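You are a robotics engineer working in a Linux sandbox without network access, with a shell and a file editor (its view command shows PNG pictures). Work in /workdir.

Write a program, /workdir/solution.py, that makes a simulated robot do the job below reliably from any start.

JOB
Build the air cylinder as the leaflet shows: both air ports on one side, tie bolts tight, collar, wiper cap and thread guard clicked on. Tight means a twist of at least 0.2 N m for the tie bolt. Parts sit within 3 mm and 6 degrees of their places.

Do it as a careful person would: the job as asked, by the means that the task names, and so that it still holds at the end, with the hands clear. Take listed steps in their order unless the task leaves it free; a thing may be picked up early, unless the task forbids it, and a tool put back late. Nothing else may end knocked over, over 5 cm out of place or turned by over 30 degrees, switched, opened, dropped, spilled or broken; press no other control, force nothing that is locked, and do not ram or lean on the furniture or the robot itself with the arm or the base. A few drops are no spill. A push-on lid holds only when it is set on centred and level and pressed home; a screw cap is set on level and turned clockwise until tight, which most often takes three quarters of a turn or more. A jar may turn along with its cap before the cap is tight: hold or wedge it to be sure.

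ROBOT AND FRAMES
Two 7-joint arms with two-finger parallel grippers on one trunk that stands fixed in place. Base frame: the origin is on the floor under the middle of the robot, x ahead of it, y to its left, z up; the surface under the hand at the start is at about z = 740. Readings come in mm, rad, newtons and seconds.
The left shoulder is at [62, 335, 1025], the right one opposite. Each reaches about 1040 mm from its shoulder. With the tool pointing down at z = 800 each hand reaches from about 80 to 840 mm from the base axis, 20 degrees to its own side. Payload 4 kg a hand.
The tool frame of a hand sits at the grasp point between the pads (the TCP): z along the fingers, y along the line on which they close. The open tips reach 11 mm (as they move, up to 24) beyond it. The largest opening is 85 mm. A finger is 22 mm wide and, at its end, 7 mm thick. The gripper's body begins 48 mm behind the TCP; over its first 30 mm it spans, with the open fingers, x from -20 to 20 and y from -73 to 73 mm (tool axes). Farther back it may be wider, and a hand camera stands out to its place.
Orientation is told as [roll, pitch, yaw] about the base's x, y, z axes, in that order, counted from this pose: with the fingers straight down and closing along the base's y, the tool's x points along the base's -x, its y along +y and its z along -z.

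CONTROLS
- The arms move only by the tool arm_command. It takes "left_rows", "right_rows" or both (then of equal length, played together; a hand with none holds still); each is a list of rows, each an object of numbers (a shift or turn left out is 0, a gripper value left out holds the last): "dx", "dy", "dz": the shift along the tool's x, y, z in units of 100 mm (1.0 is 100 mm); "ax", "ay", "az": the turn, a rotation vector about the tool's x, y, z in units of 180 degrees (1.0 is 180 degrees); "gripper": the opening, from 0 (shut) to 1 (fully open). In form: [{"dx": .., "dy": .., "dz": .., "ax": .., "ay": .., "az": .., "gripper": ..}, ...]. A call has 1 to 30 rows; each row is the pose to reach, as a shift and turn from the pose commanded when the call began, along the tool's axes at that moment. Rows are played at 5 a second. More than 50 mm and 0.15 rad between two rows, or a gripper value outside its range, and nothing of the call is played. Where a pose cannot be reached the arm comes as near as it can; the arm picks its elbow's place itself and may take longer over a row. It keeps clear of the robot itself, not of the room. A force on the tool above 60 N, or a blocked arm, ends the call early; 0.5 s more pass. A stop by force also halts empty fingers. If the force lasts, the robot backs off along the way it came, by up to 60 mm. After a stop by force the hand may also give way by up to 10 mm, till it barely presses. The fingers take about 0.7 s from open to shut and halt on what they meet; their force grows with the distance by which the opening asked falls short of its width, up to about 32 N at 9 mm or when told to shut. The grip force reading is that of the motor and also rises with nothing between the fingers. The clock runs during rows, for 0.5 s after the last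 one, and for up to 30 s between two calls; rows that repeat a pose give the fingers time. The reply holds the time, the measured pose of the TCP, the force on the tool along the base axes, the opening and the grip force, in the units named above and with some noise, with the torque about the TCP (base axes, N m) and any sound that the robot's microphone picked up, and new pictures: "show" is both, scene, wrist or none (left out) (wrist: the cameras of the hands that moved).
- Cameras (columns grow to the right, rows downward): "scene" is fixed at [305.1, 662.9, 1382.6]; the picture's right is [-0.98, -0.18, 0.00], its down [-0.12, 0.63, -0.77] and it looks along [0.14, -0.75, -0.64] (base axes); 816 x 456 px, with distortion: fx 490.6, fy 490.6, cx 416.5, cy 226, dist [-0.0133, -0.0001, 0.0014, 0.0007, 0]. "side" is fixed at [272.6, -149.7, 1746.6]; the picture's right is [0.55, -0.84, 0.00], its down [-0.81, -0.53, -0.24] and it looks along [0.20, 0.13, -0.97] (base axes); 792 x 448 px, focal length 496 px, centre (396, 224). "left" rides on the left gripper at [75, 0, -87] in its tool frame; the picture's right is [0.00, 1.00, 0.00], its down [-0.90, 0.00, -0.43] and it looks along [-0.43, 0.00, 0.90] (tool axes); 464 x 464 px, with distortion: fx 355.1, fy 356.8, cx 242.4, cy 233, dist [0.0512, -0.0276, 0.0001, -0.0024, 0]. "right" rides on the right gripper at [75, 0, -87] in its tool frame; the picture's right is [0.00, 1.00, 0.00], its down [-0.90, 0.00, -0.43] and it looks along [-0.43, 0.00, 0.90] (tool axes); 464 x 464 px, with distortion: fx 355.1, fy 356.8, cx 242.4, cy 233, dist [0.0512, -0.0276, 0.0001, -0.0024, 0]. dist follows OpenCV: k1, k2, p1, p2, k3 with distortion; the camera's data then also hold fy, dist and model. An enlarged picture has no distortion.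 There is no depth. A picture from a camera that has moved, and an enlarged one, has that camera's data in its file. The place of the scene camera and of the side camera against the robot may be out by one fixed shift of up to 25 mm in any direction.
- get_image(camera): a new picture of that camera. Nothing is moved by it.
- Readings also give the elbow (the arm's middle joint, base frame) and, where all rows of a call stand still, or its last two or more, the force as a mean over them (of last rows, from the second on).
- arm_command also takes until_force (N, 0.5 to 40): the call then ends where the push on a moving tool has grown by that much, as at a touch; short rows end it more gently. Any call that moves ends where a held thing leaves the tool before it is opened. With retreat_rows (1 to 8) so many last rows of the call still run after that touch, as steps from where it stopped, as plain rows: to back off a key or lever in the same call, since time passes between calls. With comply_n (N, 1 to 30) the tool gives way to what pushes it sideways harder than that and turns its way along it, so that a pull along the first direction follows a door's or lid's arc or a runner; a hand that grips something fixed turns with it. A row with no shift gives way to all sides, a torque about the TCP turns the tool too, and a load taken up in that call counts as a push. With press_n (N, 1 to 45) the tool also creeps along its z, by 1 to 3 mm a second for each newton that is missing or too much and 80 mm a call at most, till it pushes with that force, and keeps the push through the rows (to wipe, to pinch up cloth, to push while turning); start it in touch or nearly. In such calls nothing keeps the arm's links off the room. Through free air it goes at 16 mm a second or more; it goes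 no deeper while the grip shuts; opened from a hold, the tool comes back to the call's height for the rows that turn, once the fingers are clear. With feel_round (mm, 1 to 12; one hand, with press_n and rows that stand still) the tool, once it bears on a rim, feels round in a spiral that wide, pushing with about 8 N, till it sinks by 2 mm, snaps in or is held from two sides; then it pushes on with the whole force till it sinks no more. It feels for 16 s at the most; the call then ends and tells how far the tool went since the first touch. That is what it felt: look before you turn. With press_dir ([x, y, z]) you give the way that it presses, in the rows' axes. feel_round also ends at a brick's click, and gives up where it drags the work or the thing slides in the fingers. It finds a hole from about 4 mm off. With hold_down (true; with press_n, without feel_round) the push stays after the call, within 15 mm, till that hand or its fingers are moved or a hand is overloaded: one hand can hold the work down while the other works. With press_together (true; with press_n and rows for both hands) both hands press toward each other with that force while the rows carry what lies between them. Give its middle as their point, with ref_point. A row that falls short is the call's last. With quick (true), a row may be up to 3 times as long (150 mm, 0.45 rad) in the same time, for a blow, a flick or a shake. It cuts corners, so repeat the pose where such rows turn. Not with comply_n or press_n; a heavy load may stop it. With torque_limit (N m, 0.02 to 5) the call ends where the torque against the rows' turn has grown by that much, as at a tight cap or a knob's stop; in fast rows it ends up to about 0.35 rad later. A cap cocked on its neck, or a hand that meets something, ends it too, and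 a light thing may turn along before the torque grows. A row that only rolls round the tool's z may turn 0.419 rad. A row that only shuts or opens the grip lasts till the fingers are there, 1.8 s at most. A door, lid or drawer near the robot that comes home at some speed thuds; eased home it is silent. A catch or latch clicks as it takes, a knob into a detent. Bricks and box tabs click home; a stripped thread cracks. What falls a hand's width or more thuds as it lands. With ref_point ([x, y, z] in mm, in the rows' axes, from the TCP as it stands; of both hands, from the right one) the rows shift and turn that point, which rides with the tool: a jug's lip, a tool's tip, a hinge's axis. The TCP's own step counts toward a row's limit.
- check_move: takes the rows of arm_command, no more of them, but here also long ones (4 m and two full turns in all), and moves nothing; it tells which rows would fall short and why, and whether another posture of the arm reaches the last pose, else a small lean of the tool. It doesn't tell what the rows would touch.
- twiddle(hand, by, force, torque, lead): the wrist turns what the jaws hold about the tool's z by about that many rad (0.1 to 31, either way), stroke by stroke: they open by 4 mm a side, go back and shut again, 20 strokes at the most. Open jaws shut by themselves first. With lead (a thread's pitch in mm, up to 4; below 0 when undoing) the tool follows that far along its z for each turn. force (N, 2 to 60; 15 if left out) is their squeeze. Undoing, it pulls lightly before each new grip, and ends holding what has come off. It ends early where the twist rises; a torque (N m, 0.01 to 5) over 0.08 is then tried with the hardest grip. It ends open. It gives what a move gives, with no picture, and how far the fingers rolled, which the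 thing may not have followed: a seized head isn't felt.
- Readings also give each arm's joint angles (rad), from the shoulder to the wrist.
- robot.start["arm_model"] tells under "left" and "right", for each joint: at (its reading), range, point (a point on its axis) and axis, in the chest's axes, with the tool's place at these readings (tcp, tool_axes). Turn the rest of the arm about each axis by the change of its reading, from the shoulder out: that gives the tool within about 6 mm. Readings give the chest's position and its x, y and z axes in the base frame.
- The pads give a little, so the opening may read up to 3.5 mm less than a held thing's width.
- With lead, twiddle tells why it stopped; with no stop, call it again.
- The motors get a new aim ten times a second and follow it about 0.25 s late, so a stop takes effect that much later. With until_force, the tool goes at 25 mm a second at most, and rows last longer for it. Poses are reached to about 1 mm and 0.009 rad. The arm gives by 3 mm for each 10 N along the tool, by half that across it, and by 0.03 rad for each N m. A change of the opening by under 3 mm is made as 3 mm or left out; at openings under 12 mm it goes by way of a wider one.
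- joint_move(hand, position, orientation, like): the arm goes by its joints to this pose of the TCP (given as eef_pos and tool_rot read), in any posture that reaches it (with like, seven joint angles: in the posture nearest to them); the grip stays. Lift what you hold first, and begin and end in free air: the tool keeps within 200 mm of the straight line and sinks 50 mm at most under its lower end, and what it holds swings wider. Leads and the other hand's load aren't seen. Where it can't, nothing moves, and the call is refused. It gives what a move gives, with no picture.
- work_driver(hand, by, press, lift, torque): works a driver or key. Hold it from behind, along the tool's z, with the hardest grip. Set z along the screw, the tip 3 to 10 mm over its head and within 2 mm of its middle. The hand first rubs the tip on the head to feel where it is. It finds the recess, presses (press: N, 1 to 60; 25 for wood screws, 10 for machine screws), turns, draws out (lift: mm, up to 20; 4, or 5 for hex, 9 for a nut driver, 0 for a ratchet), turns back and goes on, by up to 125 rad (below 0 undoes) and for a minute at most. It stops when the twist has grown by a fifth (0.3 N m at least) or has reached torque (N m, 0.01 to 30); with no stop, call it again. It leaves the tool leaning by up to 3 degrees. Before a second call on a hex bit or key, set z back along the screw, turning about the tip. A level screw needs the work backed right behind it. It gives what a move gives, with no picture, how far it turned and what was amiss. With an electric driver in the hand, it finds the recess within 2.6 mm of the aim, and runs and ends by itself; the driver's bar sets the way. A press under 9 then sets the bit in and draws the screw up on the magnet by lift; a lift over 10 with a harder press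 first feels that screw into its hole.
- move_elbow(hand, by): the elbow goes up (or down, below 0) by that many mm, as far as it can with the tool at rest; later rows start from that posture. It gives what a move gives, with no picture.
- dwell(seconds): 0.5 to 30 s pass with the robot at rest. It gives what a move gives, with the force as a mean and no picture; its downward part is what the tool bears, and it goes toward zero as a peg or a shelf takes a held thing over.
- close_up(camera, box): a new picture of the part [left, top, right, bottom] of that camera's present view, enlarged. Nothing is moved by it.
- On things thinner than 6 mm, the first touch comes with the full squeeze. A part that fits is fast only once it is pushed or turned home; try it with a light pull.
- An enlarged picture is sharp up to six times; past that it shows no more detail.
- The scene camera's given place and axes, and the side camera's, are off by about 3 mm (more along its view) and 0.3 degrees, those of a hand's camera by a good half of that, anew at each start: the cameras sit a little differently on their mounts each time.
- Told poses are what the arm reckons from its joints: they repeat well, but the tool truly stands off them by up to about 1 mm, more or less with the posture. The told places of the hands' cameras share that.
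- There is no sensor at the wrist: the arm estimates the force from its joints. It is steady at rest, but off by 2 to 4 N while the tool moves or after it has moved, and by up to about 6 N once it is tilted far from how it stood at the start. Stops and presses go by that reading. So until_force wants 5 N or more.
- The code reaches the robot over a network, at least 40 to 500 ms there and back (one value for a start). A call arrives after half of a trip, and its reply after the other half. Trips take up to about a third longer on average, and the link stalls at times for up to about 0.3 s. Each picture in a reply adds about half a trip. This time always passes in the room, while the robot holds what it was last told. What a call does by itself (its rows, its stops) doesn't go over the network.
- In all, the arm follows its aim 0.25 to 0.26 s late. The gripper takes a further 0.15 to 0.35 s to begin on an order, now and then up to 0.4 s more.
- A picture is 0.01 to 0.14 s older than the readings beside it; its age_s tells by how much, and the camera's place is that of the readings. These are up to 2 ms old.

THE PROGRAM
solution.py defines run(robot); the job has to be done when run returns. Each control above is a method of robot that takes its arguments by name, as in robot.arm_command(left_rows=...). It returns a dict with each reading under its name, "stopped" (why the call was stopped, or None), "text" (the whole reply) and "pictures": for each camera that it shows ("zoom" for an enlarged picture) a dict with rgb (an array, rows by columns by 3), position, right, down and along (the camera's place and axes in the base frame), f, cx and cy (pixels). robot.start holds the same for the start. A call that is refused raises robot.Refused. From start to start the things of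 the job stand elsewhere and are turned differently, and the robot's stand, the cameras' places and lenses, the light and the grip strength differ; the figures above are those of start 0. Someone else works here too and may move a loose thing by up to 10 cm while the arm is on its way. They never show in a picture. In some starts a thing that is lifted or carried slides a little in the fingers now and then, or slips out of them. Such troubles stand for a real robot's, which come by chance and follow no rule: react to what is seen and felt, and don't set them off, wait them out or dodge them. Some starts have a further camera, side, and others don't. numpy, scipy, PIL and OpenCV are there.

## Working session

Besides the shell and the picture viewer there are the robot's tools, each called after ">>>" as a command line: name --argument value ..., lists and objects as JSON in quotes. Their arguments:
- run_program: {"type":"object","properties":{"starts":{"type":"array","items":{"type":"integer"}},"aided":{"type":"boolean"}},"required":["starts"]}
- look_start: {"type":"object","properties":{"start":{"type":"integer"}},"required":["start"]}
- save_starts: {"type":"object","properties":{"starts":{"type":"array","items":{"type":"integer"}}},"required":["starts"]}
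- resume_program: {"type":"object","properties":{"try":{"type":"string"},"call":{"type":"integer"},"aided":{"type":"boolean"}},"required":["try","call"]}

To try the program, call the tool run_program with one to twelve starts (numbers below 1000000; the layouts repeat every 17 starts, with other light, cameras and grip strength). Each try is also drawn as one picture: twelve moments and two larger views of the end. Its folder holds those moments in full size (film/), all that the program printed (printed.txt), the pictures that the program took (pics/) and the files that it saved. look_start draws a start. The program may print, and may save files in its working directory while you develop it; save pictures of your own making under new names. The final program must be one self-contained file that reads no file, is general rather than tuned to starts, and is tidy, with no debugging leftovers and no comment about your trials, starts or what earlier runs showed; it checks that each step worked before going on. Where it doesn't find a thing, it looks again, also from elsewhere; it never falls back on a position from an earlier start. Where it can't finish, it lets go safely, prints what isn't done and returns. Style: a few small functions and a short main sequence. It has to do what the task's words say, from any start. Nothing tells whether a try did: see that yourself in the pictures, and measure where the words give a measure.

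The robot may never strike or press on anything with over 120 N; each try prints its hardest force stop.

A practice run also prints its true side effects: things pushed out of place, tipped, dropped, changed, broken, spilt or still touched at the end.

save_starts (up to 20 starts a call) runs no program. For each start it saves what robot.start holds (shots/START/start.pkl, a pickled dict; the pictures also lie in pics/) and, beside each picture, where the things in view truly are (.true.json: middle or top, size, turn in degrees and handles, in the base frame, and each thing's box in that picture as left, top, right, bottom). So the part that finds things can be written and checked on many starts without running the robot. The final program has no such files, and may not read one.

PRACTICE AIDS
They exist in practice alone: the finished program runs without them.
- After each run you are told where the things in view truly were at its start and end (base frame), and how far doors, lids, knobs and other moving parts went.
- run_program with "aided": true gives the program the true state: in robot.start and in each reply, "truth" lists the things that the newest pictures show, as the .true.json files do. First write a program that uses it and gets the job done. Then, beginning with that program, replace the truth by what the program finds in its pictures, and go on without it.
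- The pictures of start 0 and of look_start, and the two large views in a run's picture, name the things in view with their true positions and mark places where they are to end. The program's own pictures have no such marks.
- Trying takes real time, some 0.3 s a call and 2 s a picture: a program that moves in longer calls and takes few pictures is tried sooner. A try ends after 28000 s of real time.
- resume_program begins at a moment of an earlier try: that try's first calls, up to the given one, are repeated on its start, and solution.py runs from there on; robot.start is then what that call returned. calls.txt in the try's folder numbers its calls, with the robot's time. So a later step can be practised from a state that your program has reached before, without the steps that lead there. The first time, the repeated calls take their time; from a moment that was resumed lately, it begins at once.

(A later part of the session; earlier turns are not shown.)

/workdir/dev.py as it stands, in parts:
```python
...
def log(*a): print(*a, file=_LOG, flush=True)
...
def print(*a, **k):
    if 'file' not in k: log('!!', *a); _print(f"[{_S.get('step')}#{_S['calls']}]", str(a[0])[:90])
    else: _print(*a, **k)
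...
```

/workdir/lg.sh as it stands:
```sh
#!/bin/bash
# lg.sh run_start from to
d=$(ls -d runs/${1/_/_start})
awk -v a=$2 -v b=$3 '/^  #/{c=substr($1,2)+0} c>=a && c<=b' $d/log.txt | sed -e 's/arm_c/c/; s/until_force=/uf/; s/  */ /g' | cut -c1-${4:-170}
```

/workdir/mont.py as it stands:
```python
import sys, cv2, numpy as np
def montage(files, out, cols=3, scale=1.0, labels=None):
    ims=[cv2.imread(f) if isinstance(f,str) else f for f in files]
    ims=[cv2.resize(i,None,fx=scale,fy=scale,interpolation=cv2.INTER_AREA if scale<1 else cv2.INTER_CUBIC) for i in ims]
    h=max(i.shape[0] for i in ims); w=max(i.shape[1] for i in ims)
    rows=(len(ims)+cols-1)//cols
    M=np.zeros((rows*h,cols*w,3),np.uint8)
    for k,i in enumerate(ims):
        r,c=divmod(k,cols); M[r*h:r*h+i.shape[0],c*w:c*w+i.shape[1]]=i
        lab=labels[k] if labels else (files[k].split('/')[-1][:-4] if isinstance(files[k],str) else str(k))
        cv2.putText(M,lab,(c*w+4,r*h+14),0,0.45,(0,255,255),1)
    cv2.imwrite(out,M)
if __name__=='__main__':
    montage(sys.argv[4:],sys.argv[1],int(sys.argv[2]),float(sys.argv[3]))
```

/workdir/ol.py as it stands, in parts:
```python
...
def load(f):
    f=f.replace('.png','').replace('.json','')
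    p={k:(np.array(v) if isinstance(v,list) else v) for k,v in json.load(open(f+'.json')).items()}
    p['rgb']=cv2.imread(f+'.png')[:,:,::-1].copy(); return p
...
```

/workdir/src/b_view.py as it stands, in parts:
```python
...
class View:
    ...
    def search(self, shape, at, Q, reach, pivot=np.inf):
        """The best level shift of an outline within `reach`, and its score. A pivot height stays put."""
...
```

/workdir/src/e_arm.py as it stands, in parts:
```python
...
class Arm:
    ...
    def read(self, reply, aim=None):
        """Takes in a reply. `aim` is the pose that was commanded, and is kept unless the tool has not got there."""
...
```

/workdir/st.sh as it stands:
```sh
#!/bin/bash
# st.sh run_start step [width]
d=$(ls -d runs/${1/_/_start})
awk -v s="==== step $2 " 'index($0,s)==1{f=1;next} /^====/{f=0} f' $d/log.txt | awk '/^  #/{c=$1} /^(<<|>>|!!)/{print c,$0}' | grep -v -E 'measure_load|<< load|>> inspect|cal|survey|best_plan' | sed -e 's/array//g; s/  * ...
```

View /workdir/runs/061_start138/film.png

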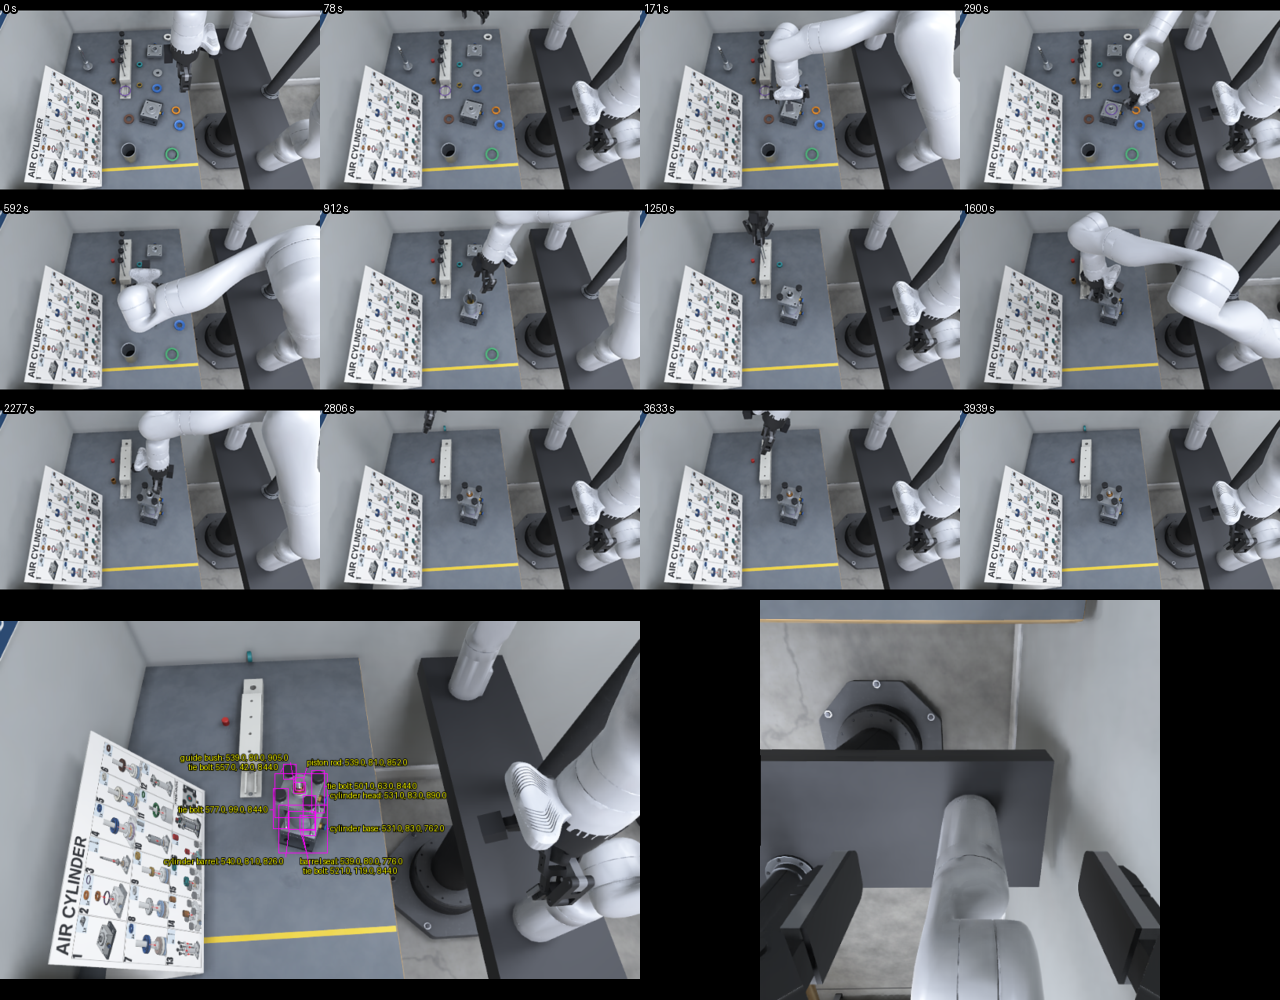

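```bash
cd /workdir && ./st.sh 061_134 19 170 | head -70; echo; ./st.sh 061_138 19 170 | head -30
```

```text
 << plan_aside wiper cap cost 6.2 (([494.69, -110.2 , 740. ]), ([0., 0., 1.]), 32.4) 0s
 >> set_aside 
 >> pick wiper cap [934.94 -188.02 740. ] right cost 6.2 lean 0.6 rise 0
#870 !! Trouble: the wiper cap slipped out of the fingers
#910 << inspect None
#921 << identify wiper cap near [642. -78. 760.] views 3 score 0.00 (([686.28, 23.44, 749.09]), ([0.22, -0.03, -0.98])) 4s
#933 << identify wiper cap near [474. -86. 744.] views 3 score 0.00 (([471.04, -77.95, 753.87]), ([0.23, -0.85, 0.48])) 4s
#933 !! Trouble: a wiper cap is not found
#964 << inspect None
#981 << identify wiper cap near [674. -22. 748.] views 3 score 0.00 (([642.15, -98.18, 763.38]), ([0.76, -0.53, -0.37])) 4s
#993 << identify wiper cap near [622. -26. 744.] views 3 score 0.00 (([529.29, -104.03, 754.69]), ([0.87, 0.21, 0.44])) 4s
#1005 << identify wiper cap near [486. -14. 760.] views 3 score 0.00 (([456.67, 39.54, 756.82]), ([0.77, 0. , 0.63])) 4s
#1005 !! Trouble: a wiper cap is not found
#1036 << inspect None
#1047 << identify wiper cap near [654. -134. 748.] views 3 score 0.00 (([620.46, -212.49, 773.4 ]), ([-0.73, -0.02, -0.69])) 4s
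#1064 << identify wiper cap near [694. 54. 744.] views 3 score 0.01 (([608.41, 35.97, 753.7 ]), ([0.95, -0.32, -0.04])) 4s
#1064 !! Trouble: a wiper cap is not found
#1098 << inspect None
#1109 << identify wiper cap near [638. -86. 748.] views 3 score 0.00 (([536.6 , -146.94, 756.18]), ([-0.77, -0.6 , 0.21])) 4s
#1121 << identify wiper cap near [474. -86. 744.] views 3 score 0.00 (([466.44, -92.52, 755.68]), ([-0.34, 0.91, -0.23])) 4s
#1121 !! Trouble: a wiper cap is not found
#1152 << inspect None
#1169 << identify wiper cap near [678. -26. 744.] views 3 score 0.00 (([641.94, -96.48, 756.67]), ([-0.69, 0.7 , -0.19])) 4s
#1181 << identify wiper cap near [490. -14. 764.] views 3 score 0.00 (([441.86, 18.28, 756.07]), ([-0.51, 0.68, 0.53])) 4s
#1193 << identify wiper cap near [626. -26. 744.] views 3 score 0.00 (([545.42, -104.42, 768.54]), ([-0.96, 0.13, 0.24])) 4s
#1193 !! Trouble: a wiper cap is not found
#1224 << inspect None
#1236 << identify wiper cap near [954. -190. 764.] views 3 score 0.30 (([998.77, -174.17, 746.08]), ([-0.02, -0. , -1. ])) 4s
#1247 << identify wiper cap near [658. -134. 744.] views 3 score 0.00 (([619.07, -217.32, 772.34]), ([-0.69, 0.17, -0.7 ])) 4s
#1247 << plan_aside wiper cap cost inf None 11s
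#1247 !! Trouble: no arm can bring the wiper cap to the cylinder
#1278 << inspect None
#1289 << identify wiper cap near [474. -86. 748.] views 3 score 0.00 (([463.78, -89.9 , 756.18]), ([0.28, 0.65, -0.7 ])) 4s
#1301 << identify wiper cap near [638. -86. 748.] views 3 score 0.00 (([558.86, -144.56, 756.3 ]), ([0.53, 0.5 , -0.68])) 4s
#1301 << plan_aside wiper cap cost inf None 11s
#1301 !! Trouble: no arm can bring the wiper cap to the cylinder
#1332 << inspect None
#1349 << identify wiper cap near [674. -26. 744.] views 3 score 0.00 (([630.41, -86.96, 752.49]), ([0.82, 0.24, 0.52])) 4s
#1361 << identify wiper cap near [486. -18. 760.] views 3 score 0.00 (([457.51, 36.8 , 756.17]), ([0.78, 0.04, 0.63])) 4s
#1373 << identify wiper cap near [622. -26. 744.] views 3 score 0.00 (([524.98, -104.62, 765.17]), ([0.68, -0.54, 0.5 ])) 4s
#1373 << plan_aside wiper cap cost inf None 12s
#1373 !! Trouble: no arm can bring the wiper cap to the cylinder
#1404 << inspect None
#1415 << identify wiper cap near [654. -134. 744.] views 3 score 0.00 (([619.72, -214.69, 773.31]), ([0.73, -0.01, 0.68])) 4s
#1432 << identify wiper cap near [694. 54. 744.] views 3 score 0.00 (([643.55, 127.95, 752.39]), ([-0.74, -0.44, -0.5 ])) 4s
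#1432 << plan_aside wiper cap cost inf None 12s
#1432 !! Trouble: no arm can bring the wiper cap to the cylinder
#1432 !! Not done: mount the wiper cap; mount the thread guard

 >> pick wiper cap [595.6 -204.79 740. ] right cost 2.1 lean 0.0 rise 0
#696 >> put goal [539.15 80.3 909. ] entry 940
#699 !! Trouble: the wiper cap slipped out of the fingers
#731 << inspect None
#746 << identify wiper cap near [682. -482. 760.] views 3 score 0.36 (([681.53, -483.71, 754.47]), ([-0.99, -0.14, -0.04])) 4s
#763 << identify wiper cap near [682. -484. 754.] views 3 score 0.27 (([681.83, -483.94, 754.85]), ([-0.99, -0.16, -0.04])) 6s
#763 << plan_aside wiper cap cost inf None 8s
#763 !! Trouble: no arm can bring the wiper cap to the cylinder
#799 << inspect None
#814 << identify wiper cap near [683. -485. 755.] views 3 score 0.36 (([681.69, -483.77, 754.12]), ([-0.99, -0.14, -0.04])) 5s
#831 << identify wiper cap near [682. -484. 754.] views 3 score 0.28 (([681.97, -483.79, 755.09]), ([-0.99, -0.15, -0.05])) 5s
#831 << plan_aside wiper cap cost inf None 7s
#831 !! Trouble: no arm can bring the wiper cap to the cylinder
#869 << inspect None
#884 << identify wiper cap near [683. -484. 755.] views 3 score 0.36 (([681.65, -483.7 , 754.43]), ([-0.99, -0.14, -0.04])) 4s
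#901 << identify wiper cap near [682. -484. 754.] views 3 score 0.28 (([681.78, -483.68, 754.73]), ([-0.99, -0.15, -0.04])) 5s
#901 << plan_aside wiper cap cost inf None 7s
#901 !! Trouble: no arm can bring the wiper cap to the cylinder
#937 << inspect None
#952 << identify wiper cap near [682. -483. 755.] views 3 score 0.35 (([681.68, -483.75, 754.25]), ([-0.99, -0.14, -0.04])) 4s
#969 << identify wiper cap near [682. -484. 754.] views 3 score 0.28 (([681.88, -483.89, 754.72]), ([-0.99, -0.15, -0.05])) 5s
#969 << plan_aside wiper cap cost inf None 7s
#969 !! Trouble: no arm can bring the wiper cap to the cylinder
#1005 << inspect None
#1020 << identify wiper cap near [682. -485. 755.] views 3 score 0.35 (([681.45, -483.8 , 754.23]), ([-0.99, -0.14, -0.03])) 4s
#1037 << identify wiper cap near [681. -484. 754.] views 3 score 0.27 (([681.83, -483.92, 754.99]), ([-0.99, -0.16, -0.04])) 5s
#1037 << plan_aside wiper cap cost inf None 8s
#1037 !! Trouble: no arm can bring the wiper cap to the cylinder
#1075 << inspect None
#1090 << identify wiper cap near [682. -483. 755.] views 3 score 0.35 (([681.54, -483.74, 754.22]), ([-0.99, -0.14, -0.03])) 4s
```

View /workdir/runs/061_start134/film.png

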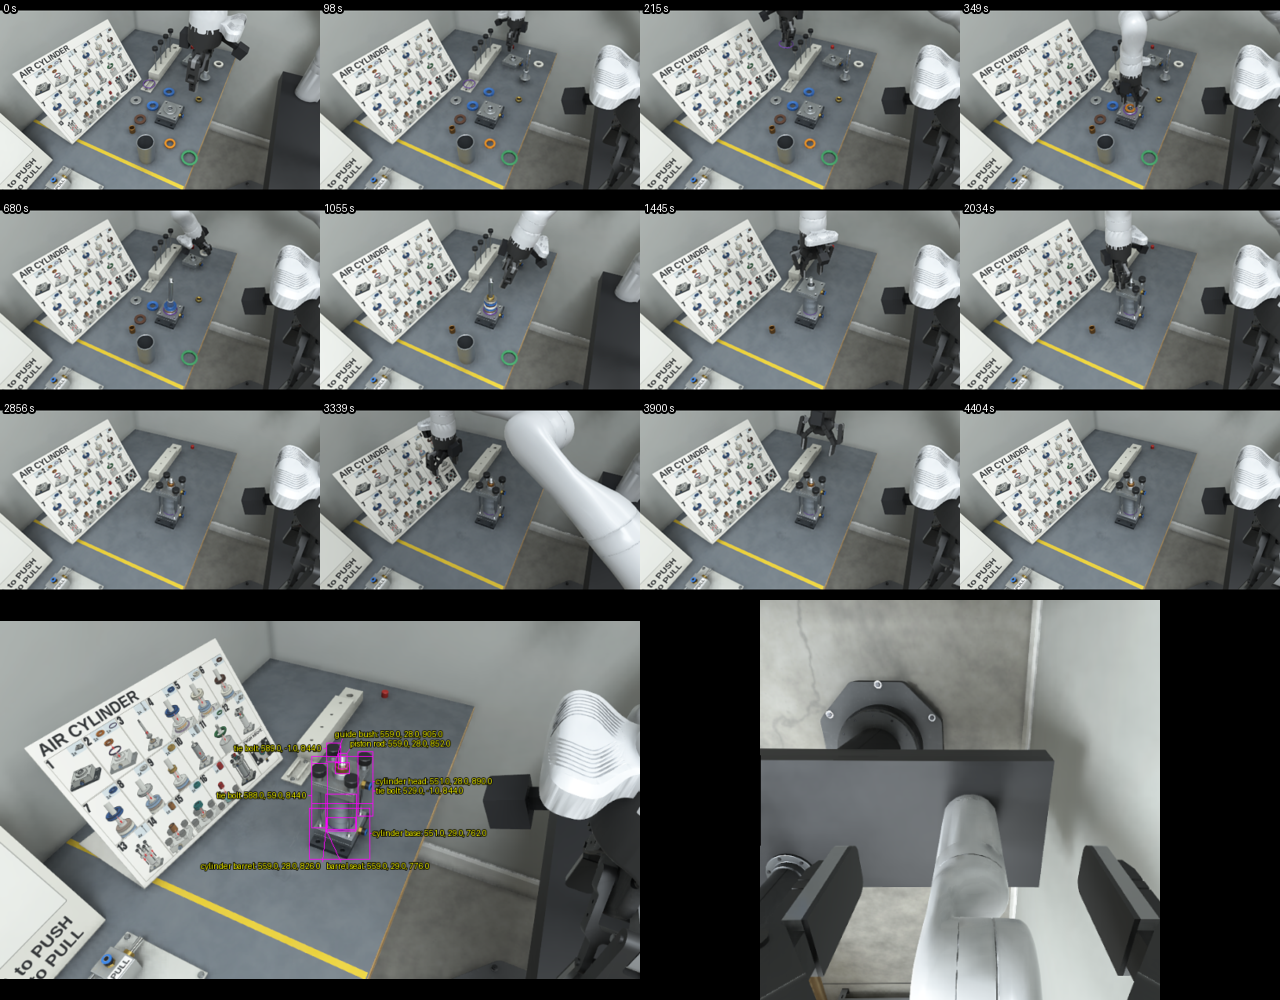

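```bash
cd /workdir && python3 - <<'EOF'
import glob,re
for f in sorted(glob.glob('runs/04[79]*/log.txt')+glob.glob('runs/061*/log.txt')):
    L=open(f).read().split('\n')
    for i,l in enumerate(L):
        if l.startswith('!! Trouble') and ('slipped' in l or 'not seen in the fingers' in l):
            j=max(k for k in range(i) if L[k].startswith('>> pick'))
            rows=[x for x in L[j:i] if x.startswith('  #') and ' p[' in x]
            out=[]
            for x in rows[-5:]:
                m=re.search(r'#\d+ (\w+) .* p\[(.*?)\].* w(\S+)(.*)',x); p=[round(float(v)) for v in m.group(2).replace(',',' ').split()]
                out.append(f"{m.group(1)[0]}{p} w{m.group(3)}{'*' if 'STOP' in m.group(4) else ''}{'H' if 'HEARD' in m.group(4) else ''}")
            print(f[5:17],l[16:30],' '.join(out))
EOF
./lg.sh 061_134 858 872
```

```text
047_start102 bumper ring is a[346, 75, 817] w30.3 a[346, 75, 988] w30.3 j[452, 129, 988] w32.0*H j[452, 129, 988] w32.0 a[452, 129, 824] w32.0
047_start102 bumper ring is a[525, 192, 788] w30.9 a[526, 192, 818] w30.9 a[525, 193, 990] w30.9 j[451, 129, 990] w30.9 a[451, 129, 826] w30.9
047_start102 bumper ring is a[525, 192, 787] w30.9 a[525, 192, 818] w30.9 a[524, 192, 990] w30.9 j[451, 129, 990] w30.9 a[451, 129, 827] w30.9
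047_start102 piston disc sl a[366, -68, 764] w48.3 a[366, -67, 784] w48.3 a[366, -67, 814] w48.3 a[367, -68, 985] w37.1*H a[367, -68, 985] w56.8
047_start103 bumper ring is a[449, 288, 786] w31.3 a[449, 288, 817] w31.3 a[448, 288, 987] w31.3 j[455, 54, 987] w31.3 a[455, 55, 824] w31.3
049_start107 piston seal sl a[483, -25, 985] w48.5 j[606, 77, 984] w47.7 a[606, 77, 977] w47.7 a[607, 86, 970] w35.5* a[607, 86, 970] w57.0
049_start107 piston disc sl a[530, -210, 784] w46.6 a[530, -210, 814] w46.6 a[530, -210, 985] w46.6 j[592, -59, 986] w20.4*H a[592, -59, 986] w54.8
049_start107 guide bush sli a[532, -149, 803] w22.6 a[532, -149, 832] w22.6 a[532, -149, 1003] w22.6 j[564, -90, 1005] w0.0*H a[562, -94, 1004] w30.7
049_start109 tie bolt slipp a[714, -213, 953] w38.9 a[715, -213, 913] w38.9 a[715, -213, 912] w24.7 a[715, -213, 932] w0.0* a[715, -213, 933] w32.9
049_start113 collar slipped a[476, -255, 785] w28.1 a[475, -254, 815] w28.1 a[474, -254, 985] w28.1 j[492, 8, 988] w0.0*H a[493, 7, 988] w36.0
049_start113 tie bolt slipp a[567, -282, 932] w24.8 a[567, -282, 962] w24.8 a[567, -282, 1126] w24.8 j[500, -46, 1125] w0.0*H a[502, -49, 1125] w32.9
049_start115 piston seal sl a[408, 45, 814] w48.1 a[408, 45, 985] w48.1 a[408, 44, 1024] w48.1 j[414, 84, 977] w10.5*H a[414, 84, 977] w56.5
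049_start116 wiper cap slip a[634, 4, 787] w31.7 a[635, 4, 817] w31.7 a[634, 4, 988] w31.7 j[528, 22, 997] w0.0*H a[529, 22, 995] w40.0
049_start116 thread guard s a[578, -418, 790] w18.7 a[578, -418, 820] w18.7 a[578, -418, 990] w18.7 j[502, -11, 988] w0.0*H a[503, -13, 988] w26.8
061_start131 bumper ring is a[512, -247, 786] w30.1 a[552, -248, 815] w30.1 a[552, -247, 987] w30.1 j[501, -126, 986] w30.1 a[501, -126, 823] w30.1
061_start132 bumper ring is a[557, -110, 784] w31.2 a[557, -110, 815] w31.2 a[557, -110, 984] w31.2 j[536, 18, 984] w31.2 a[536, 18, 821] w31.2
061_start133 magnet ring sl a[470, 262, 984] w46.4 a[469, 262, 1025] w46.4 j[413, 169, 974] w46.4 j[419, 105, 990] w0.0*H a[419, 105, 989] w54.4
061_start133 collar slipped a[325, -408, 808] w42.2 a[325, -408, 767] w42.2 a[325, -408, 767] w27.5 a[326, -407, 788] w0.0* a[326, -407, 788] w35.8
061_start134 piston seal sl a[614, -96, 764] w48.8 a[613, -96, 784] w48.8 a[613, -96, 815] w48.8 a[613, -96, 951] w18.0*H a[613, -96, 951] w57.6
061_start134 head slipped o a[592, -334, 832] w48.0 a[592, -335, 792] w48.0 a[592, -334, 792] w34.0 a[592, -335, 812] w0.0* a[591, -335, 812] w42.4
061_start134 wiper cap slip a[928, -193, 767] w46.4 a[928, -193, 767] w32.0 a[928, -193, 787] w32.0 a[928, -193, 817] w17.6* a[928, -193, 817] w40.0
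061_start138 wiper cap slip a[594, -206, 785] w31.6 a[594, -206, 815] w31.6 a[594, -206, 986] w31.6 j[596, -136, 987] w0.0*H a[596, -141, 987] w40.0
061_start139 bumper ring is a[592, 229, 784] w31.3 a[591, 229, 814] w31.3 a[591, 229, 985] w31.3 j[518, 16, 984] w31.3 a[518, 16, 822] w31.3
 #858 joint r t2793.0 n0 p[873.3, -170.9, 1015.0] F[-0.3, 2.3, -1.6] w85.2
 #859 c r t2796.3 n3 uf12 p[928.7, -191.4, 1014.6] F[-1.1, 0.0, -0.9] w46.4
 #860 c r t2799.1 n3 uf12 p[929.0, -191.4, 965.8] F[-1.0, 1.3, -1.5] w46.4
 #861 c r t2802.1 n3 uf12 p[929.0, -191.8, 916.4] F[-0.8, 2.2, 0.7] w46.4
 #862 c r t2804.9 n3 uf12 p[928.9, -191.4, 867.4] F[-1.6, 1.8, -0.8] w46.4
 #863 c r t2807.7 n3 uf12 p[928.7, -191.1, 817.6] F[-1.1, 1.8, -1.1] w46.4
 #864 close_up right
 fit wiper cap [ 934.19 -189.46 739. ] moved [-0.75 -1.44 -1. ] rot [ 0. -0. 0.] score 0.65 col 1.00 vis 1.00
 #865 c r t2809.0 n2 p[928.3, -192.9, 807.2] F[-1.7, 1.3, -0.5] w46.4
 #866 c r t2812.1 n12 uf6 p[927.9, -193.0, 767.2] F[-0.3, 1.5, -1.0] w46.4
 #867 c r t2813.9 n4 p[927.9, -193.0, 767.1] F[-0.4, 1.5, -1.0] w32.0
 #868 c r t2815.7 n6 p[927.8, -193.0, 787.4] F[-1.8, 1.2, -2.2] w32.0
 #869 c r t2817.1 n4 p[927.6, -192.7, 816.9] F[-2.4, 1.1, -1.4] w17.6 STOP stopped in row 4 (right hand): the held thing left the tool; the comma
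 #870 c r t2819.1 n4 p[927.6, -192.6, 817.1] F[-2.5, 1.2, -1.8] w40.0
!! Trouble: the wiper cap slipped out of the fingers
>> survey 
 #871 c r t2821.0 n2 p[926.3, -192.9, 853.1] F[-1.2, 1.8, -0.7] w40.0
 #872 c r t2822.8 n2 p[928.2, -192.9, 859.4] F[-2.1, 1.6, -2.5] w40.0
```

```bash
cd /workdir && for s in 131 132 139; do grep -B7 -A1 "not seen in the fingers" runs/061_start$s/log.txt | grep -v survey | cut -c1-170; done; ./st.sh 061_131 2 170; python3 sf.py 061_131:85:260:bumper 061_132:85:170:bumper 061_139:90:170:bumper
```

```text
  #105 arm_c r t265.8 n6  p[552.0, -247.3, 986.7] F[-0.2, 0.9, -0.7] w30.1
  #106 joint r t268.1 n0  p[500.8, -125.6, 986.3] F[1.4, -0.2, 0.6] w30.1
  #107 arm_c r t275.4 n6 until_force=12 p[500.6, -126.1, 822.7] F[-1.6, 0.1, 1.6] w30.1
>> measure_load 
  #108 close_up right
    fit bumper ring [ 503.04 -128.9   798.42] moved [ 4.47 -4.89  1.8 ] rot [ -2.2  -2.5 -23.7] score 0.18 col 0.05 vis 0.84
    fit bumper ring [ 498.63 -123.58  785.19] moved [  0.06   0.43 -11.44] rot [  5.3   4.5 -21.9] score 0.30 col 0.07 vis 1.00
!! Trouble: the bumper ring is not seen in the fingers
  #109 arm_c r t278.3 n6  p[500.6, -125.6, 986.2] F[-1.1, 0.5, -1.0] w30.1
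  #99 arm_c r t258.4 n6  p[556.6, -109.6, 984.4] F[-1.4, 0.7, 0.1] w31.2
  #100 joint r t265.8 n0  p[536.3, 18.0, 983.9] F[-0.4, 0.6, 1.0] w31.2
  #101 arm_c r t273.0 n6 until_force=12 p[536.2, 18.1, 821.3] F[-1.6, 1.9, 1.1] w31.2
>> measure_load 
  #102 close_up right
    fit bumper ring [541.56  20.54 796.29] moved [ 5.17  2.28 -1.05] rot [   0.9    5.5 -128.5] score 0.25 col 0.07 vis 0.89
    fit bumper ring [537.34  18.87 789.65] moved [ 0.96  0.62 -7.69] rot [  -1.6    9.5 -127.7] score 0.28 col 0.07 vis 0.95
!! Trouble: the bumper ring is not seen in the fingers
  #103 arm_c r t275.7 n6  p[536.4, 18.3, 984.5] F[-1.3, 1.0, 1.2] w31.2
  #106 arm_c l t290.9 n6  p[591.4, 229.3, 984.8] F[-1.5, -0.4, 0.9] w31.3
  #107 joint l t295.6 n0  p[518.0, 16.0, 984.5] F[-1.2, 0.0, 1.3] w31.3
  #108 arm_c l t302.9 n6 until_force=12 p[517.8, 15.8, 821.6] F[0.0, -1.6, 0.0] w31.3
>> measure_load 
  #109 close_up left
    fit bumper ring [521.01  14.96 793.8 ] moved [ 3.56 -0.56 -3.04] rot [-0.   5.5 50.1] score 0.29 col 0.05 vis 0.91
    fit bumper ring [518.35  15.67 790.23] moved [ 0.91  0.15 -6.61] rot [ 1.6  9.  48.2] score 0.29 col 0.05 vis 0.96
!! Trouble: the bumper ring is not seen in the fingers
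  #110 arm_c l t305.7 n6  p[517.2, 15.6, 985.3] F[-2.5, -1.3, -1.1] w31.3
 >> pick bumper ring [509.74 -242.9 740. ] right cost 0.8 lean 0.15 rise 0
#104 >> put goal [498.86 -123.71 780. ] entry 785
#108 !! Trouble: the bumper ring is not seen in the fingers
#146 << inspect None
#158 << identify bumper ring near [511. -244. 744.] views 3 score 0.71 (([510.07, -243.81, 744. ]), ([0., 0., 1.])) 3s
#158 >> pick bumper ring [510.07 -243.81 740. ] right cost 0.8 lean 0.07 rise 0
#167 >> put goal [498.49 -123.04 780. ] entry 785
#186 << inspect (([1.8 , -0.61, 3.28]), ([-4.2, 6.5, -0. ]))
#186 >> press_home 
#205 << inspect (([0.48, -0.55, 2.12]), ([-2.7, 5.1, -0.2]))
#205 !! Trouble: the bumper ring is not home
#237 << inspect (([1.01, -0.38, 2.67]), ([-2.8, 5.1, -0.3]))
#249 << identify bumper ring near [500. -123. 787.] views 3 score 0.48 (([499.31, -122.7 , 785.85]), ([0.1 , 0.03, 0.99])) 3s
#249 >> pick bumper ring [498.92 -122.83 781.87] right cost 0.5 lean 0.07 rise 0
#257 !! Trouble: the fingers missed the bumper ring
#289 << inspect (([0.71, -0.48, 2.29]), ([-2.2, 4.9, -0.1]))
#289 >> press_home 
#304 << inspect (([-0.07, 0.24, 0.16]), ([0.2, -0. , -0. ]))
36
```

View /workdir/m1.png

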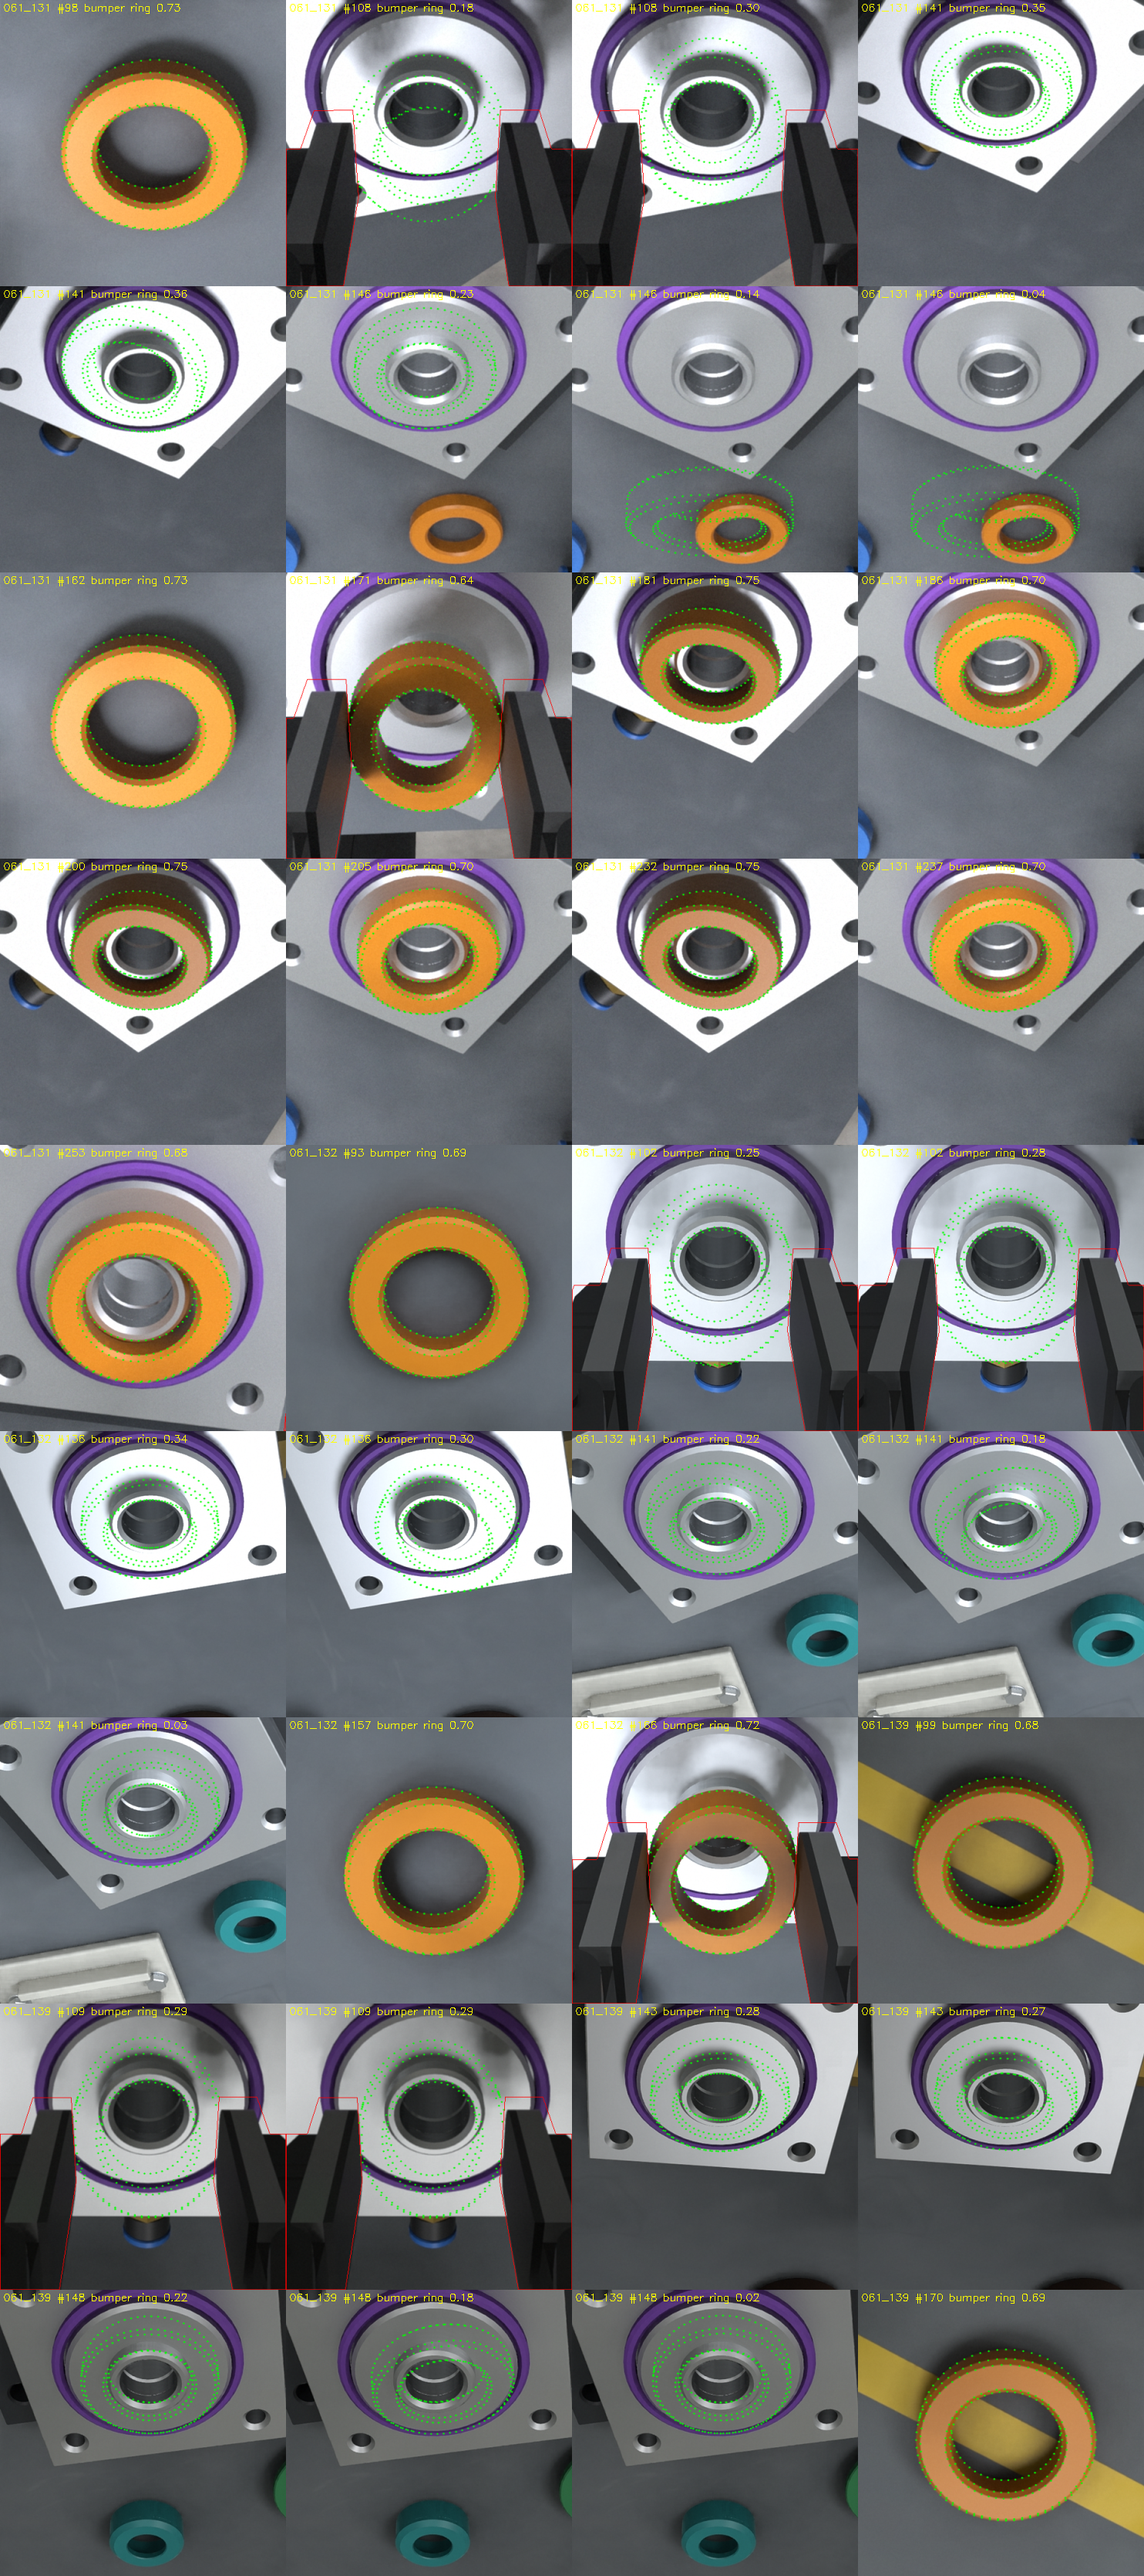

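```bash
cd /workdir && python3 - <<'EOF'
import glob,re,pickle
for f in sorted(glob.glob('runs/04[79]*/log.txt')+glob.glob('runs/061*/log.txt')):
    L=open(f).read().split('\n'); D=pickle.load(open(f.replace('log.txt','dev.pkl'),'rb')); R=D.get('replies') or {}
    for i,l in enumerate(L):
        if l.startswith('>> pick bumper'):
            j=next(k for k in range(i,len(L)) if L[k].startswith('    fit bumper'))
            fit=re.search(r'\[(.*?)\]',L[j]).group(1).split()
            if L[j+1].startswith('!!'): continue
            rows=[x for x in L[j:j+7] if x.startswith('  #')][1:4]
            end=next(L[k] for k in range(j,len(L)) if L[k].startswith(('!!','<< load')))
            out=[]
            for x in rows:
                c=int(x.split()[0][1:]); r=R.get(c,(0,{}))[1]; h='left' if x.split()[2]=='l' else 'right'
                out.append(f"z{r.get(h+'_eef_pos',[0,0,0])[2]} w{r.get(h+'_width')} g{r.get(h+'_grip_force')} Fz{r.get(h+'_force',[0,0,0])[2]}"+('*' if 'STOP' in x else ''))
            print(f[5:17],l.split()[-7][0],l.split()[-3],fit[2],' | '.join(out),'MISS' if end.startswith('!!') else '')
EOF
```

```text
047_start100 r 0.07 739.78 z765.3 w54.5 g0.2 Fz-0.2 | z766.3 w31.7 g4.3 Fz2.4 | z785.8 w31.7 g3.7 Fz-0.3 
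047_start101 l 0.07 739.57 z765.0 w54.4 g0.0 Fz-0.1 | z766.3 w29.9 g4.6 Fz1.7 | z786.1 w29.9 g4.6 Fz-0.4 
047_start102 l 0.15 740.3 z767.0 w54.4 g0.2 Fz-0.9 | z767.8 w30.3 g4.5 Fz2.1 | z786.9 w30.3 g4.2 Fz-1.0 MISS
047_start102 l 0.3 740.25 z767.2 w54.1 g0.1 Fz-1.1 | z769.5 w32.0 g2.4 Fz3.2 | z778.4 w30.9 g0.1 Fz-1.1* MISS
047_start102 l 0.3 740.2 z767.6 w54.1 g0.1 Fz-1.1 | z769.8 w32.0 g3.0 Fz4.1 | z782.1 w30.9 g0.0 Fz-2.1* MISS
047_start102 l 0.3 740.08 z767.2 w54.1 g0.0 Fz-1.7 | z767.6 w32.0 g3.3 Fz-0.1 | z787.7 w32.0 g2.6 Fz-1.6 
047_start103 l 0.15 739.96 z766.6 w54.5 g0.0 Fz1.2 | z766.7 w31.3 g0.1 Fz1.2 | z786.4 w31.3 g0.0 Fz0.7 MISS
047_start103 l 0.15 739.78 z765.7 w54.5 g0.1 Fz0.7 | z766.4 w30.8 g3.8 Fz0.3 | z786.0 w30.8 g4.4 Fz0.3 
047_start104 r 0.0 740.34 z765.6 w54.3 g0.2 Fz0.2 | z765.5 w32.1 g0.1 Fz-0.9 | z785.0 w30.3 g4.5 Fz-2.3 
047_start105 l 0.0 739.86 z764.8 w54.4 g0.0 Fz-0.7 | z765.3 w30.4 g4.7 Fz2.5 | z785.5 w30.4 g4.3 Fz0.2 
047_start106 l 0.15 739.55 z765.8 w54.4 g0.1 Fz-0.5 | z766.3 w32.8 g3.3 Fz1.8 | z786.0 w32.4 g2.9 Fz-2.3 
047_start108 l 0.07 740.1 z765.9 w54.5 g0.0 Fz2.5 | z766.5 w32.5 g2.8 Fz4.4 | z785.9 w32.5 g3.1 Fz1.6 
049_start107 l 0.0 740.13 z764.0 w54.4 g0.1 Fz0.4 | z764.9 w30.3 g4.1 Fz2.9 | z784.0 w30.0 g4.3 Fz-1.9 
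049_start109 r 0.07 740.01 z764.8 w54.5 g0.2 Fz2.6 | z765.5 w30.7 g4.1 Fz4.5 | z785.2 w30.7 g4.6 Fz-1.3 
049_start110 r 0.3 739.72 z765.8 w54.4 g0.0 Fz-1.1 | z766.0 w30.4 g4.1 Fz-0.7 | z786.2 w30.4 g4.3 Fz-2.1 
049_start111 l 0.3 740.2 z766.7 w54.1 g0.1 Fz-1.0 | z767.0 w32.4 g3.5 Fz-0.1 | z786.2 w32.0 g3.7 Fz-1.6 
049_start112 r 0.07 739.93 z764.4 w54.0 g0.0 Fz0.7 | z765.3 w32.0 g3.1 Fz2.5 | z784.6 w32.0 g3.2 Fz-1.9 
049_start113 l 0.15 740.27 z766.0 w54.4 g0.0 Fz2.0 | z766.8 w30.8 g4.2 Fz2.9 | z785.8 w30.4 g4.3 Fz-1.6 
049_start114 r 0.07 740.14 z764.7 w54.4 g0.0 Fz0.3 | z764.6 w30.1 g4.8 Fz1.4 | z784.8 w30.1 g4.1 Fz0.2 
049_start115 r 0.0 740.08 z763.8 w54.4 g0.0 Fz1.2 | z764.5 w30.9 g4.0 Fz0.8 | z784.1 w30.9 g3.5 Fz0.6 
049_start116 l 0.15 740.3 z765.4 w54.3 g0.1 Fz0.7 | z766.4 w30.7 g4.0 Fz1.7 | z785.7 w30.7 g3.8 Fz-0.7 
049_start117 r 0.07 740.23 z764.9 w54.2 g0.0 Fz-0.9 | z765.6 w30.4 g4.9 Fz1.4 | z785.4 w30.4 g4.4 Fz-3.1 
049_start118 l 0.07 739.94 z764.6 w54.4 g0.0 Fz0.8 | z765.1 w32.0 g3.2 Fz3.0* | z784.3 w32.0 g3.9 Fz-0.1 
049_start119 l 0.15 740.31 z765.6 w54.3 g0.1 Fz0.4 | z766.1 w30.8 g4.6 Fz0.0 | z785.9 w30.8 g3.8 Fz-0.5 
061_start126 r 0.07 740.18 z765.5 w54.2 g0.1 Fz1.1 | z766.2 w30.8 g4.4 Fz3.9 | z785.0 w30.8 g4.7 Fz-1.3 
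061_start131 r 0.15 740.43 z765.7 w54.2 g0.1 Fz0.6 | z766.5 w32.5 g3.5 Fz2.6 | z786.0 w30.1 g0.0 Fz-1.9* MISS
061_start131 r 0.07 740.3 z765.1 w53.9 g0.2 Fz2.1 | z765.6 w32.5 g3.6 Fz3.1 | z785.2 w32.5 g2.9 Fz-0.6 
061_start131 r 0.07 782.61 z807.1 w53.9 g0.0 Fz0.9 | z807.2 w39.9 g29.8 Fz-0.4 | z807.2 w53.5 g0.1 Fz-0.4 MISS
061_start132 r 0.0 740.04 z763.7 w54.0 g0.1 Fz0.2 | z764.0 w31.2 g0.1 Fz0.3 | z784.2 w31.2 g0.1 Fz-1.2 MISS
061_start132 r 0.07 740.11 z764.5 w54.5 g0.1 Fz2.3 | z765.0 w32.5 g3.3 Fz4.2 | z785.3 w32.5 g3.3 Fz0.8 
061_start133 r 0.15 739.83 z765.4 w54.4 g0.2 Fz0.5 | z765.9 w30.4 g4.2 Fz2.7 | z785.1 w30.4 g4.8 Fz1.0 
061_start134 r 0.07 740.08 z764.8 w54.4 g0.0 Fz1.2 | z765.6 w30.4 g4.6 Fz3.0 | z785.5 w30.4 g4.5 Fz-1.9 
061_start135 l 0.07 739.89 z764.6 w54.5 g0.0 Fz0.8 | z765.5 w30.8 g4.1 Fz2.3 | z784.8 w30.8 g3.9 Fz0.1 
061_start136 l 0.15 740.15 z765.5 w54.4 g0.0 Fz-0.1 | z766.0 w30.4 g4.6 Fz0.4 | z786.0 w30.4 g4.4 Fz-0.8 
061_start137 l 0.15 739.88 z764.9 w54.0 g0.1 Fz-0.1 | z765.8 w32.0 g3.9 Fz1.9 | z785.2 w32.0 g3.2 Fz1.1 
061_start138 r 0.0 740.03 z763.4 w54.4 g0.0 Fz1.4 | z764.7 w30.8 g3.9 Fz3.4 | z783.8 w30.4 g4.3 Fz-1.3 
061_start139 l 0.0 739.94 z763.9 w54.4 g0.0 Fz-0.3 | z764.7 w32.3 g3.3 Fz1.3 | z784.2 w31.3 g0.0 Fz0.3* MISS
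061_start139 l 0.0 739.97 z763.5 w54.1 g0.1 Fz1.1 | z764.0 w32.0 g3.3 Fz1.2 | z784.5 w32.0 g3.1 Fz-1.2 
061_start140 l 0.15 739.99 z765.5 w54.4 g0.2 Fz0.6 | z766.0 w30.2 g5.1 Fz2.3 | z785.6 w30.2 g3.9 Fz-1.0 
061_start141 l 0.0 740.19 z764.0 w54.4 g0.1 Fz1.2 | z765.2 w30.1 g4.7 Fz3.9 | z784.2 w30.1 g4.3 Fz0.1 
```

```bash
cd /workdir && python3 -c "
import json
T=json.load(open('shots/0/pics/000_scene.true.json')) if __import__('os').path.exists('shots/0/pics/000_scene.true.json') else None
print(T if T is None else (type(T), len(T), json.dumps(T)[:900]))
"; ls shots/0 shots/0/pics; ls x*.py; grep -n "truth" x*.py | head; cat lay.py
```

```text
(<class 'dict'>, 2, '{"time_s": 0.0, "things": [{"name": "cylinder base", "centre": [439.0, 129.0, 762.0], "size": [120.0, 96.0, 45.0], "yaw": -89.0, "tilt": 0, "foot_top_z": [740.0, 785.0], "box": [371, 267, 436, 332]}, {"name": "barrel seal", "centre": [565.0, -40.0, 755.0], "size": [57.0, 57.0, 4.0], "yaw": -90.0, "tilt": 0, "foot_top_z": [753.0, 757.0], "box": [347, 214, 376, 233]}, {"name": "bumper ring", "centre": [342.0, 76.0, 744.0], "size": [40.0, 40.0, 8.0], "yaw": -72.0, "tilt": 0, "foot_top_z": [740.0, 748.0], "box": [456, 275, 480, 294]}, {"name": "piston rod", "centre": [309.0, -172.0, 828.0], "size": [48.0, 48.0, 176.0], "yaw": -171.0, "tilt": 0, "foot_top_z": [740.0, 916.0], "box": [485, 128, 509, 205]}, {"name": "piston seal", "centre": [372.0, -254.0, 744.0], "size": [49.0, 49.0, 9.0], "yaw": -135.0, "tilt": 0, "foot_top_z": [740.0, 749.0], "box": [459, 170, 481, 185]}, {"name": "guide ring')
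shots/0:
pics
start.pkl

shots/0/pics:
000_left.json
000_left.png
000_left.true.json
000_right.json
000_right.png
000_right.true.json
000_scene.json
000_scene.png
000_scene.true.json
000_side.json
000_side.png
000_side.true.json
x1.py
x10.py
x11.py
x12.py
x13.py
x2.py
x3.py
x4.py
x5.py
x6.py
x7.py
x8.py
x9.py
xlib.py
x2.py:14:        return [round(t.get('middle', t.get('centre'))[2] - 740) for t in (r['truth']['things'] if isinstance(r['truth'], dict) else r['truth']) if t['name'] == name and gap(t.get('middle', t.get('centre')), b) < 15]
x3.py:6:    rng = np.random.default_rng(int(robot.start['left_eef_pos'][0] * 10)); truths = []
x5.py:3:def _truth(cell, name):
x5.py:6:    return [(np.round(t['centre']).tolist(), round(t.get('tilt', 0))) for t in r.get('truth') or [] if t['name'] == key]
x5.py:28:                survey(cell, 0); t0 = _truth(cell, name); retrieve(cell, name); out = []
x5.py:37:                cell.park(); _print(name, 'w', w, t0, *out, _truth(cell, name))
x6.py:3:def _truth(cell, name, arm):
x6.py:5:    return [(np.round(t['centre']).tolist(), round(t.get('tilt', 0))) for t in r.get('truth') or [] if t['name'] == name]
x6.py:30:                    t = _truth(cell, name, arm); w2 = arm.width
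x6.py:32:                    _print(name[:4], kind, lean, squeeze, f'c{cost:.0f} s{score:.2f} w', w, w2, part.at.round(), t, _truth(cell, name, arm))
import json,glob,numpy as np,cv2,pickle
def truth(s):
    T={}
    for f in glob.glob(f'shots/{s}/pics/*.true.json'):
        for t in json.load(open(f))['things']: T[(t['name'],tuple(t['centre']))]=t
    return list(T.values())
if __name__=='__main__':
    ims=[]
    for s in range(17):
        T=truth(s); g=lambda n:[t for t in T if t['name']==n]
        P=np.array(g('barrel seal')[0]['centre'])
        print(s,'P',P,'base',[(t['centre'],t['yaw'],t['foot_top_z'][0]) for t in g('cylinder base')],'leaf',[(np.array(t['centre'])-P,t['size'],t['yaw'],t['foot_top_z']) for t in g('air cylinder leaflet')], len(T))
        k=0.3; im=np.full((int(800*k),int(1100*k),3),255,np.uint8); uv=lambda x,y:(int((480-y)*k),int((1000-x)*k))
        cv2.rectangle(im,uv(P[0]-315,P[1]+365),uv(P[0]+325,P[1]-440),(200,200,200),1); cv2.rectangle(im,uv(P[0]-25,P[1]+25),uv(P[0]+25,P[1]-345),(0,150,200),1)
        cv2.line(im,uv(P[0]+100,P[1]-110),uv(P[0]+100,P[1]+370),(0,0,0),1)
        for y in (330,-330): cv2.circle(im,uv(60,y),int(570*k),(0,200,0),1); cv2.circle(im,uv(60,y),int(720*k),(200,200,0),1)
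        for t in T:
            if 'leaflet' in t['name'] or 'plug' in t['name'] or t['size'][0]>200: continue
            col=(0,0,255) if 'base' in t['name'] else (255,0,0) if 'head' in t['name'] else (255,0,255) if 'rod' in t['name'] or 'cylinder barrel' in t['name'] else (60,60,60)
            cv2.circle(im,uv(*t['centre'][:2]),int(max(t['size'][:2])/2*k),col,1)
        ims.append(im)
    from mont import montage
    montage(ims,'m1.png',4,1,[str(i) for i in range(17)])
```

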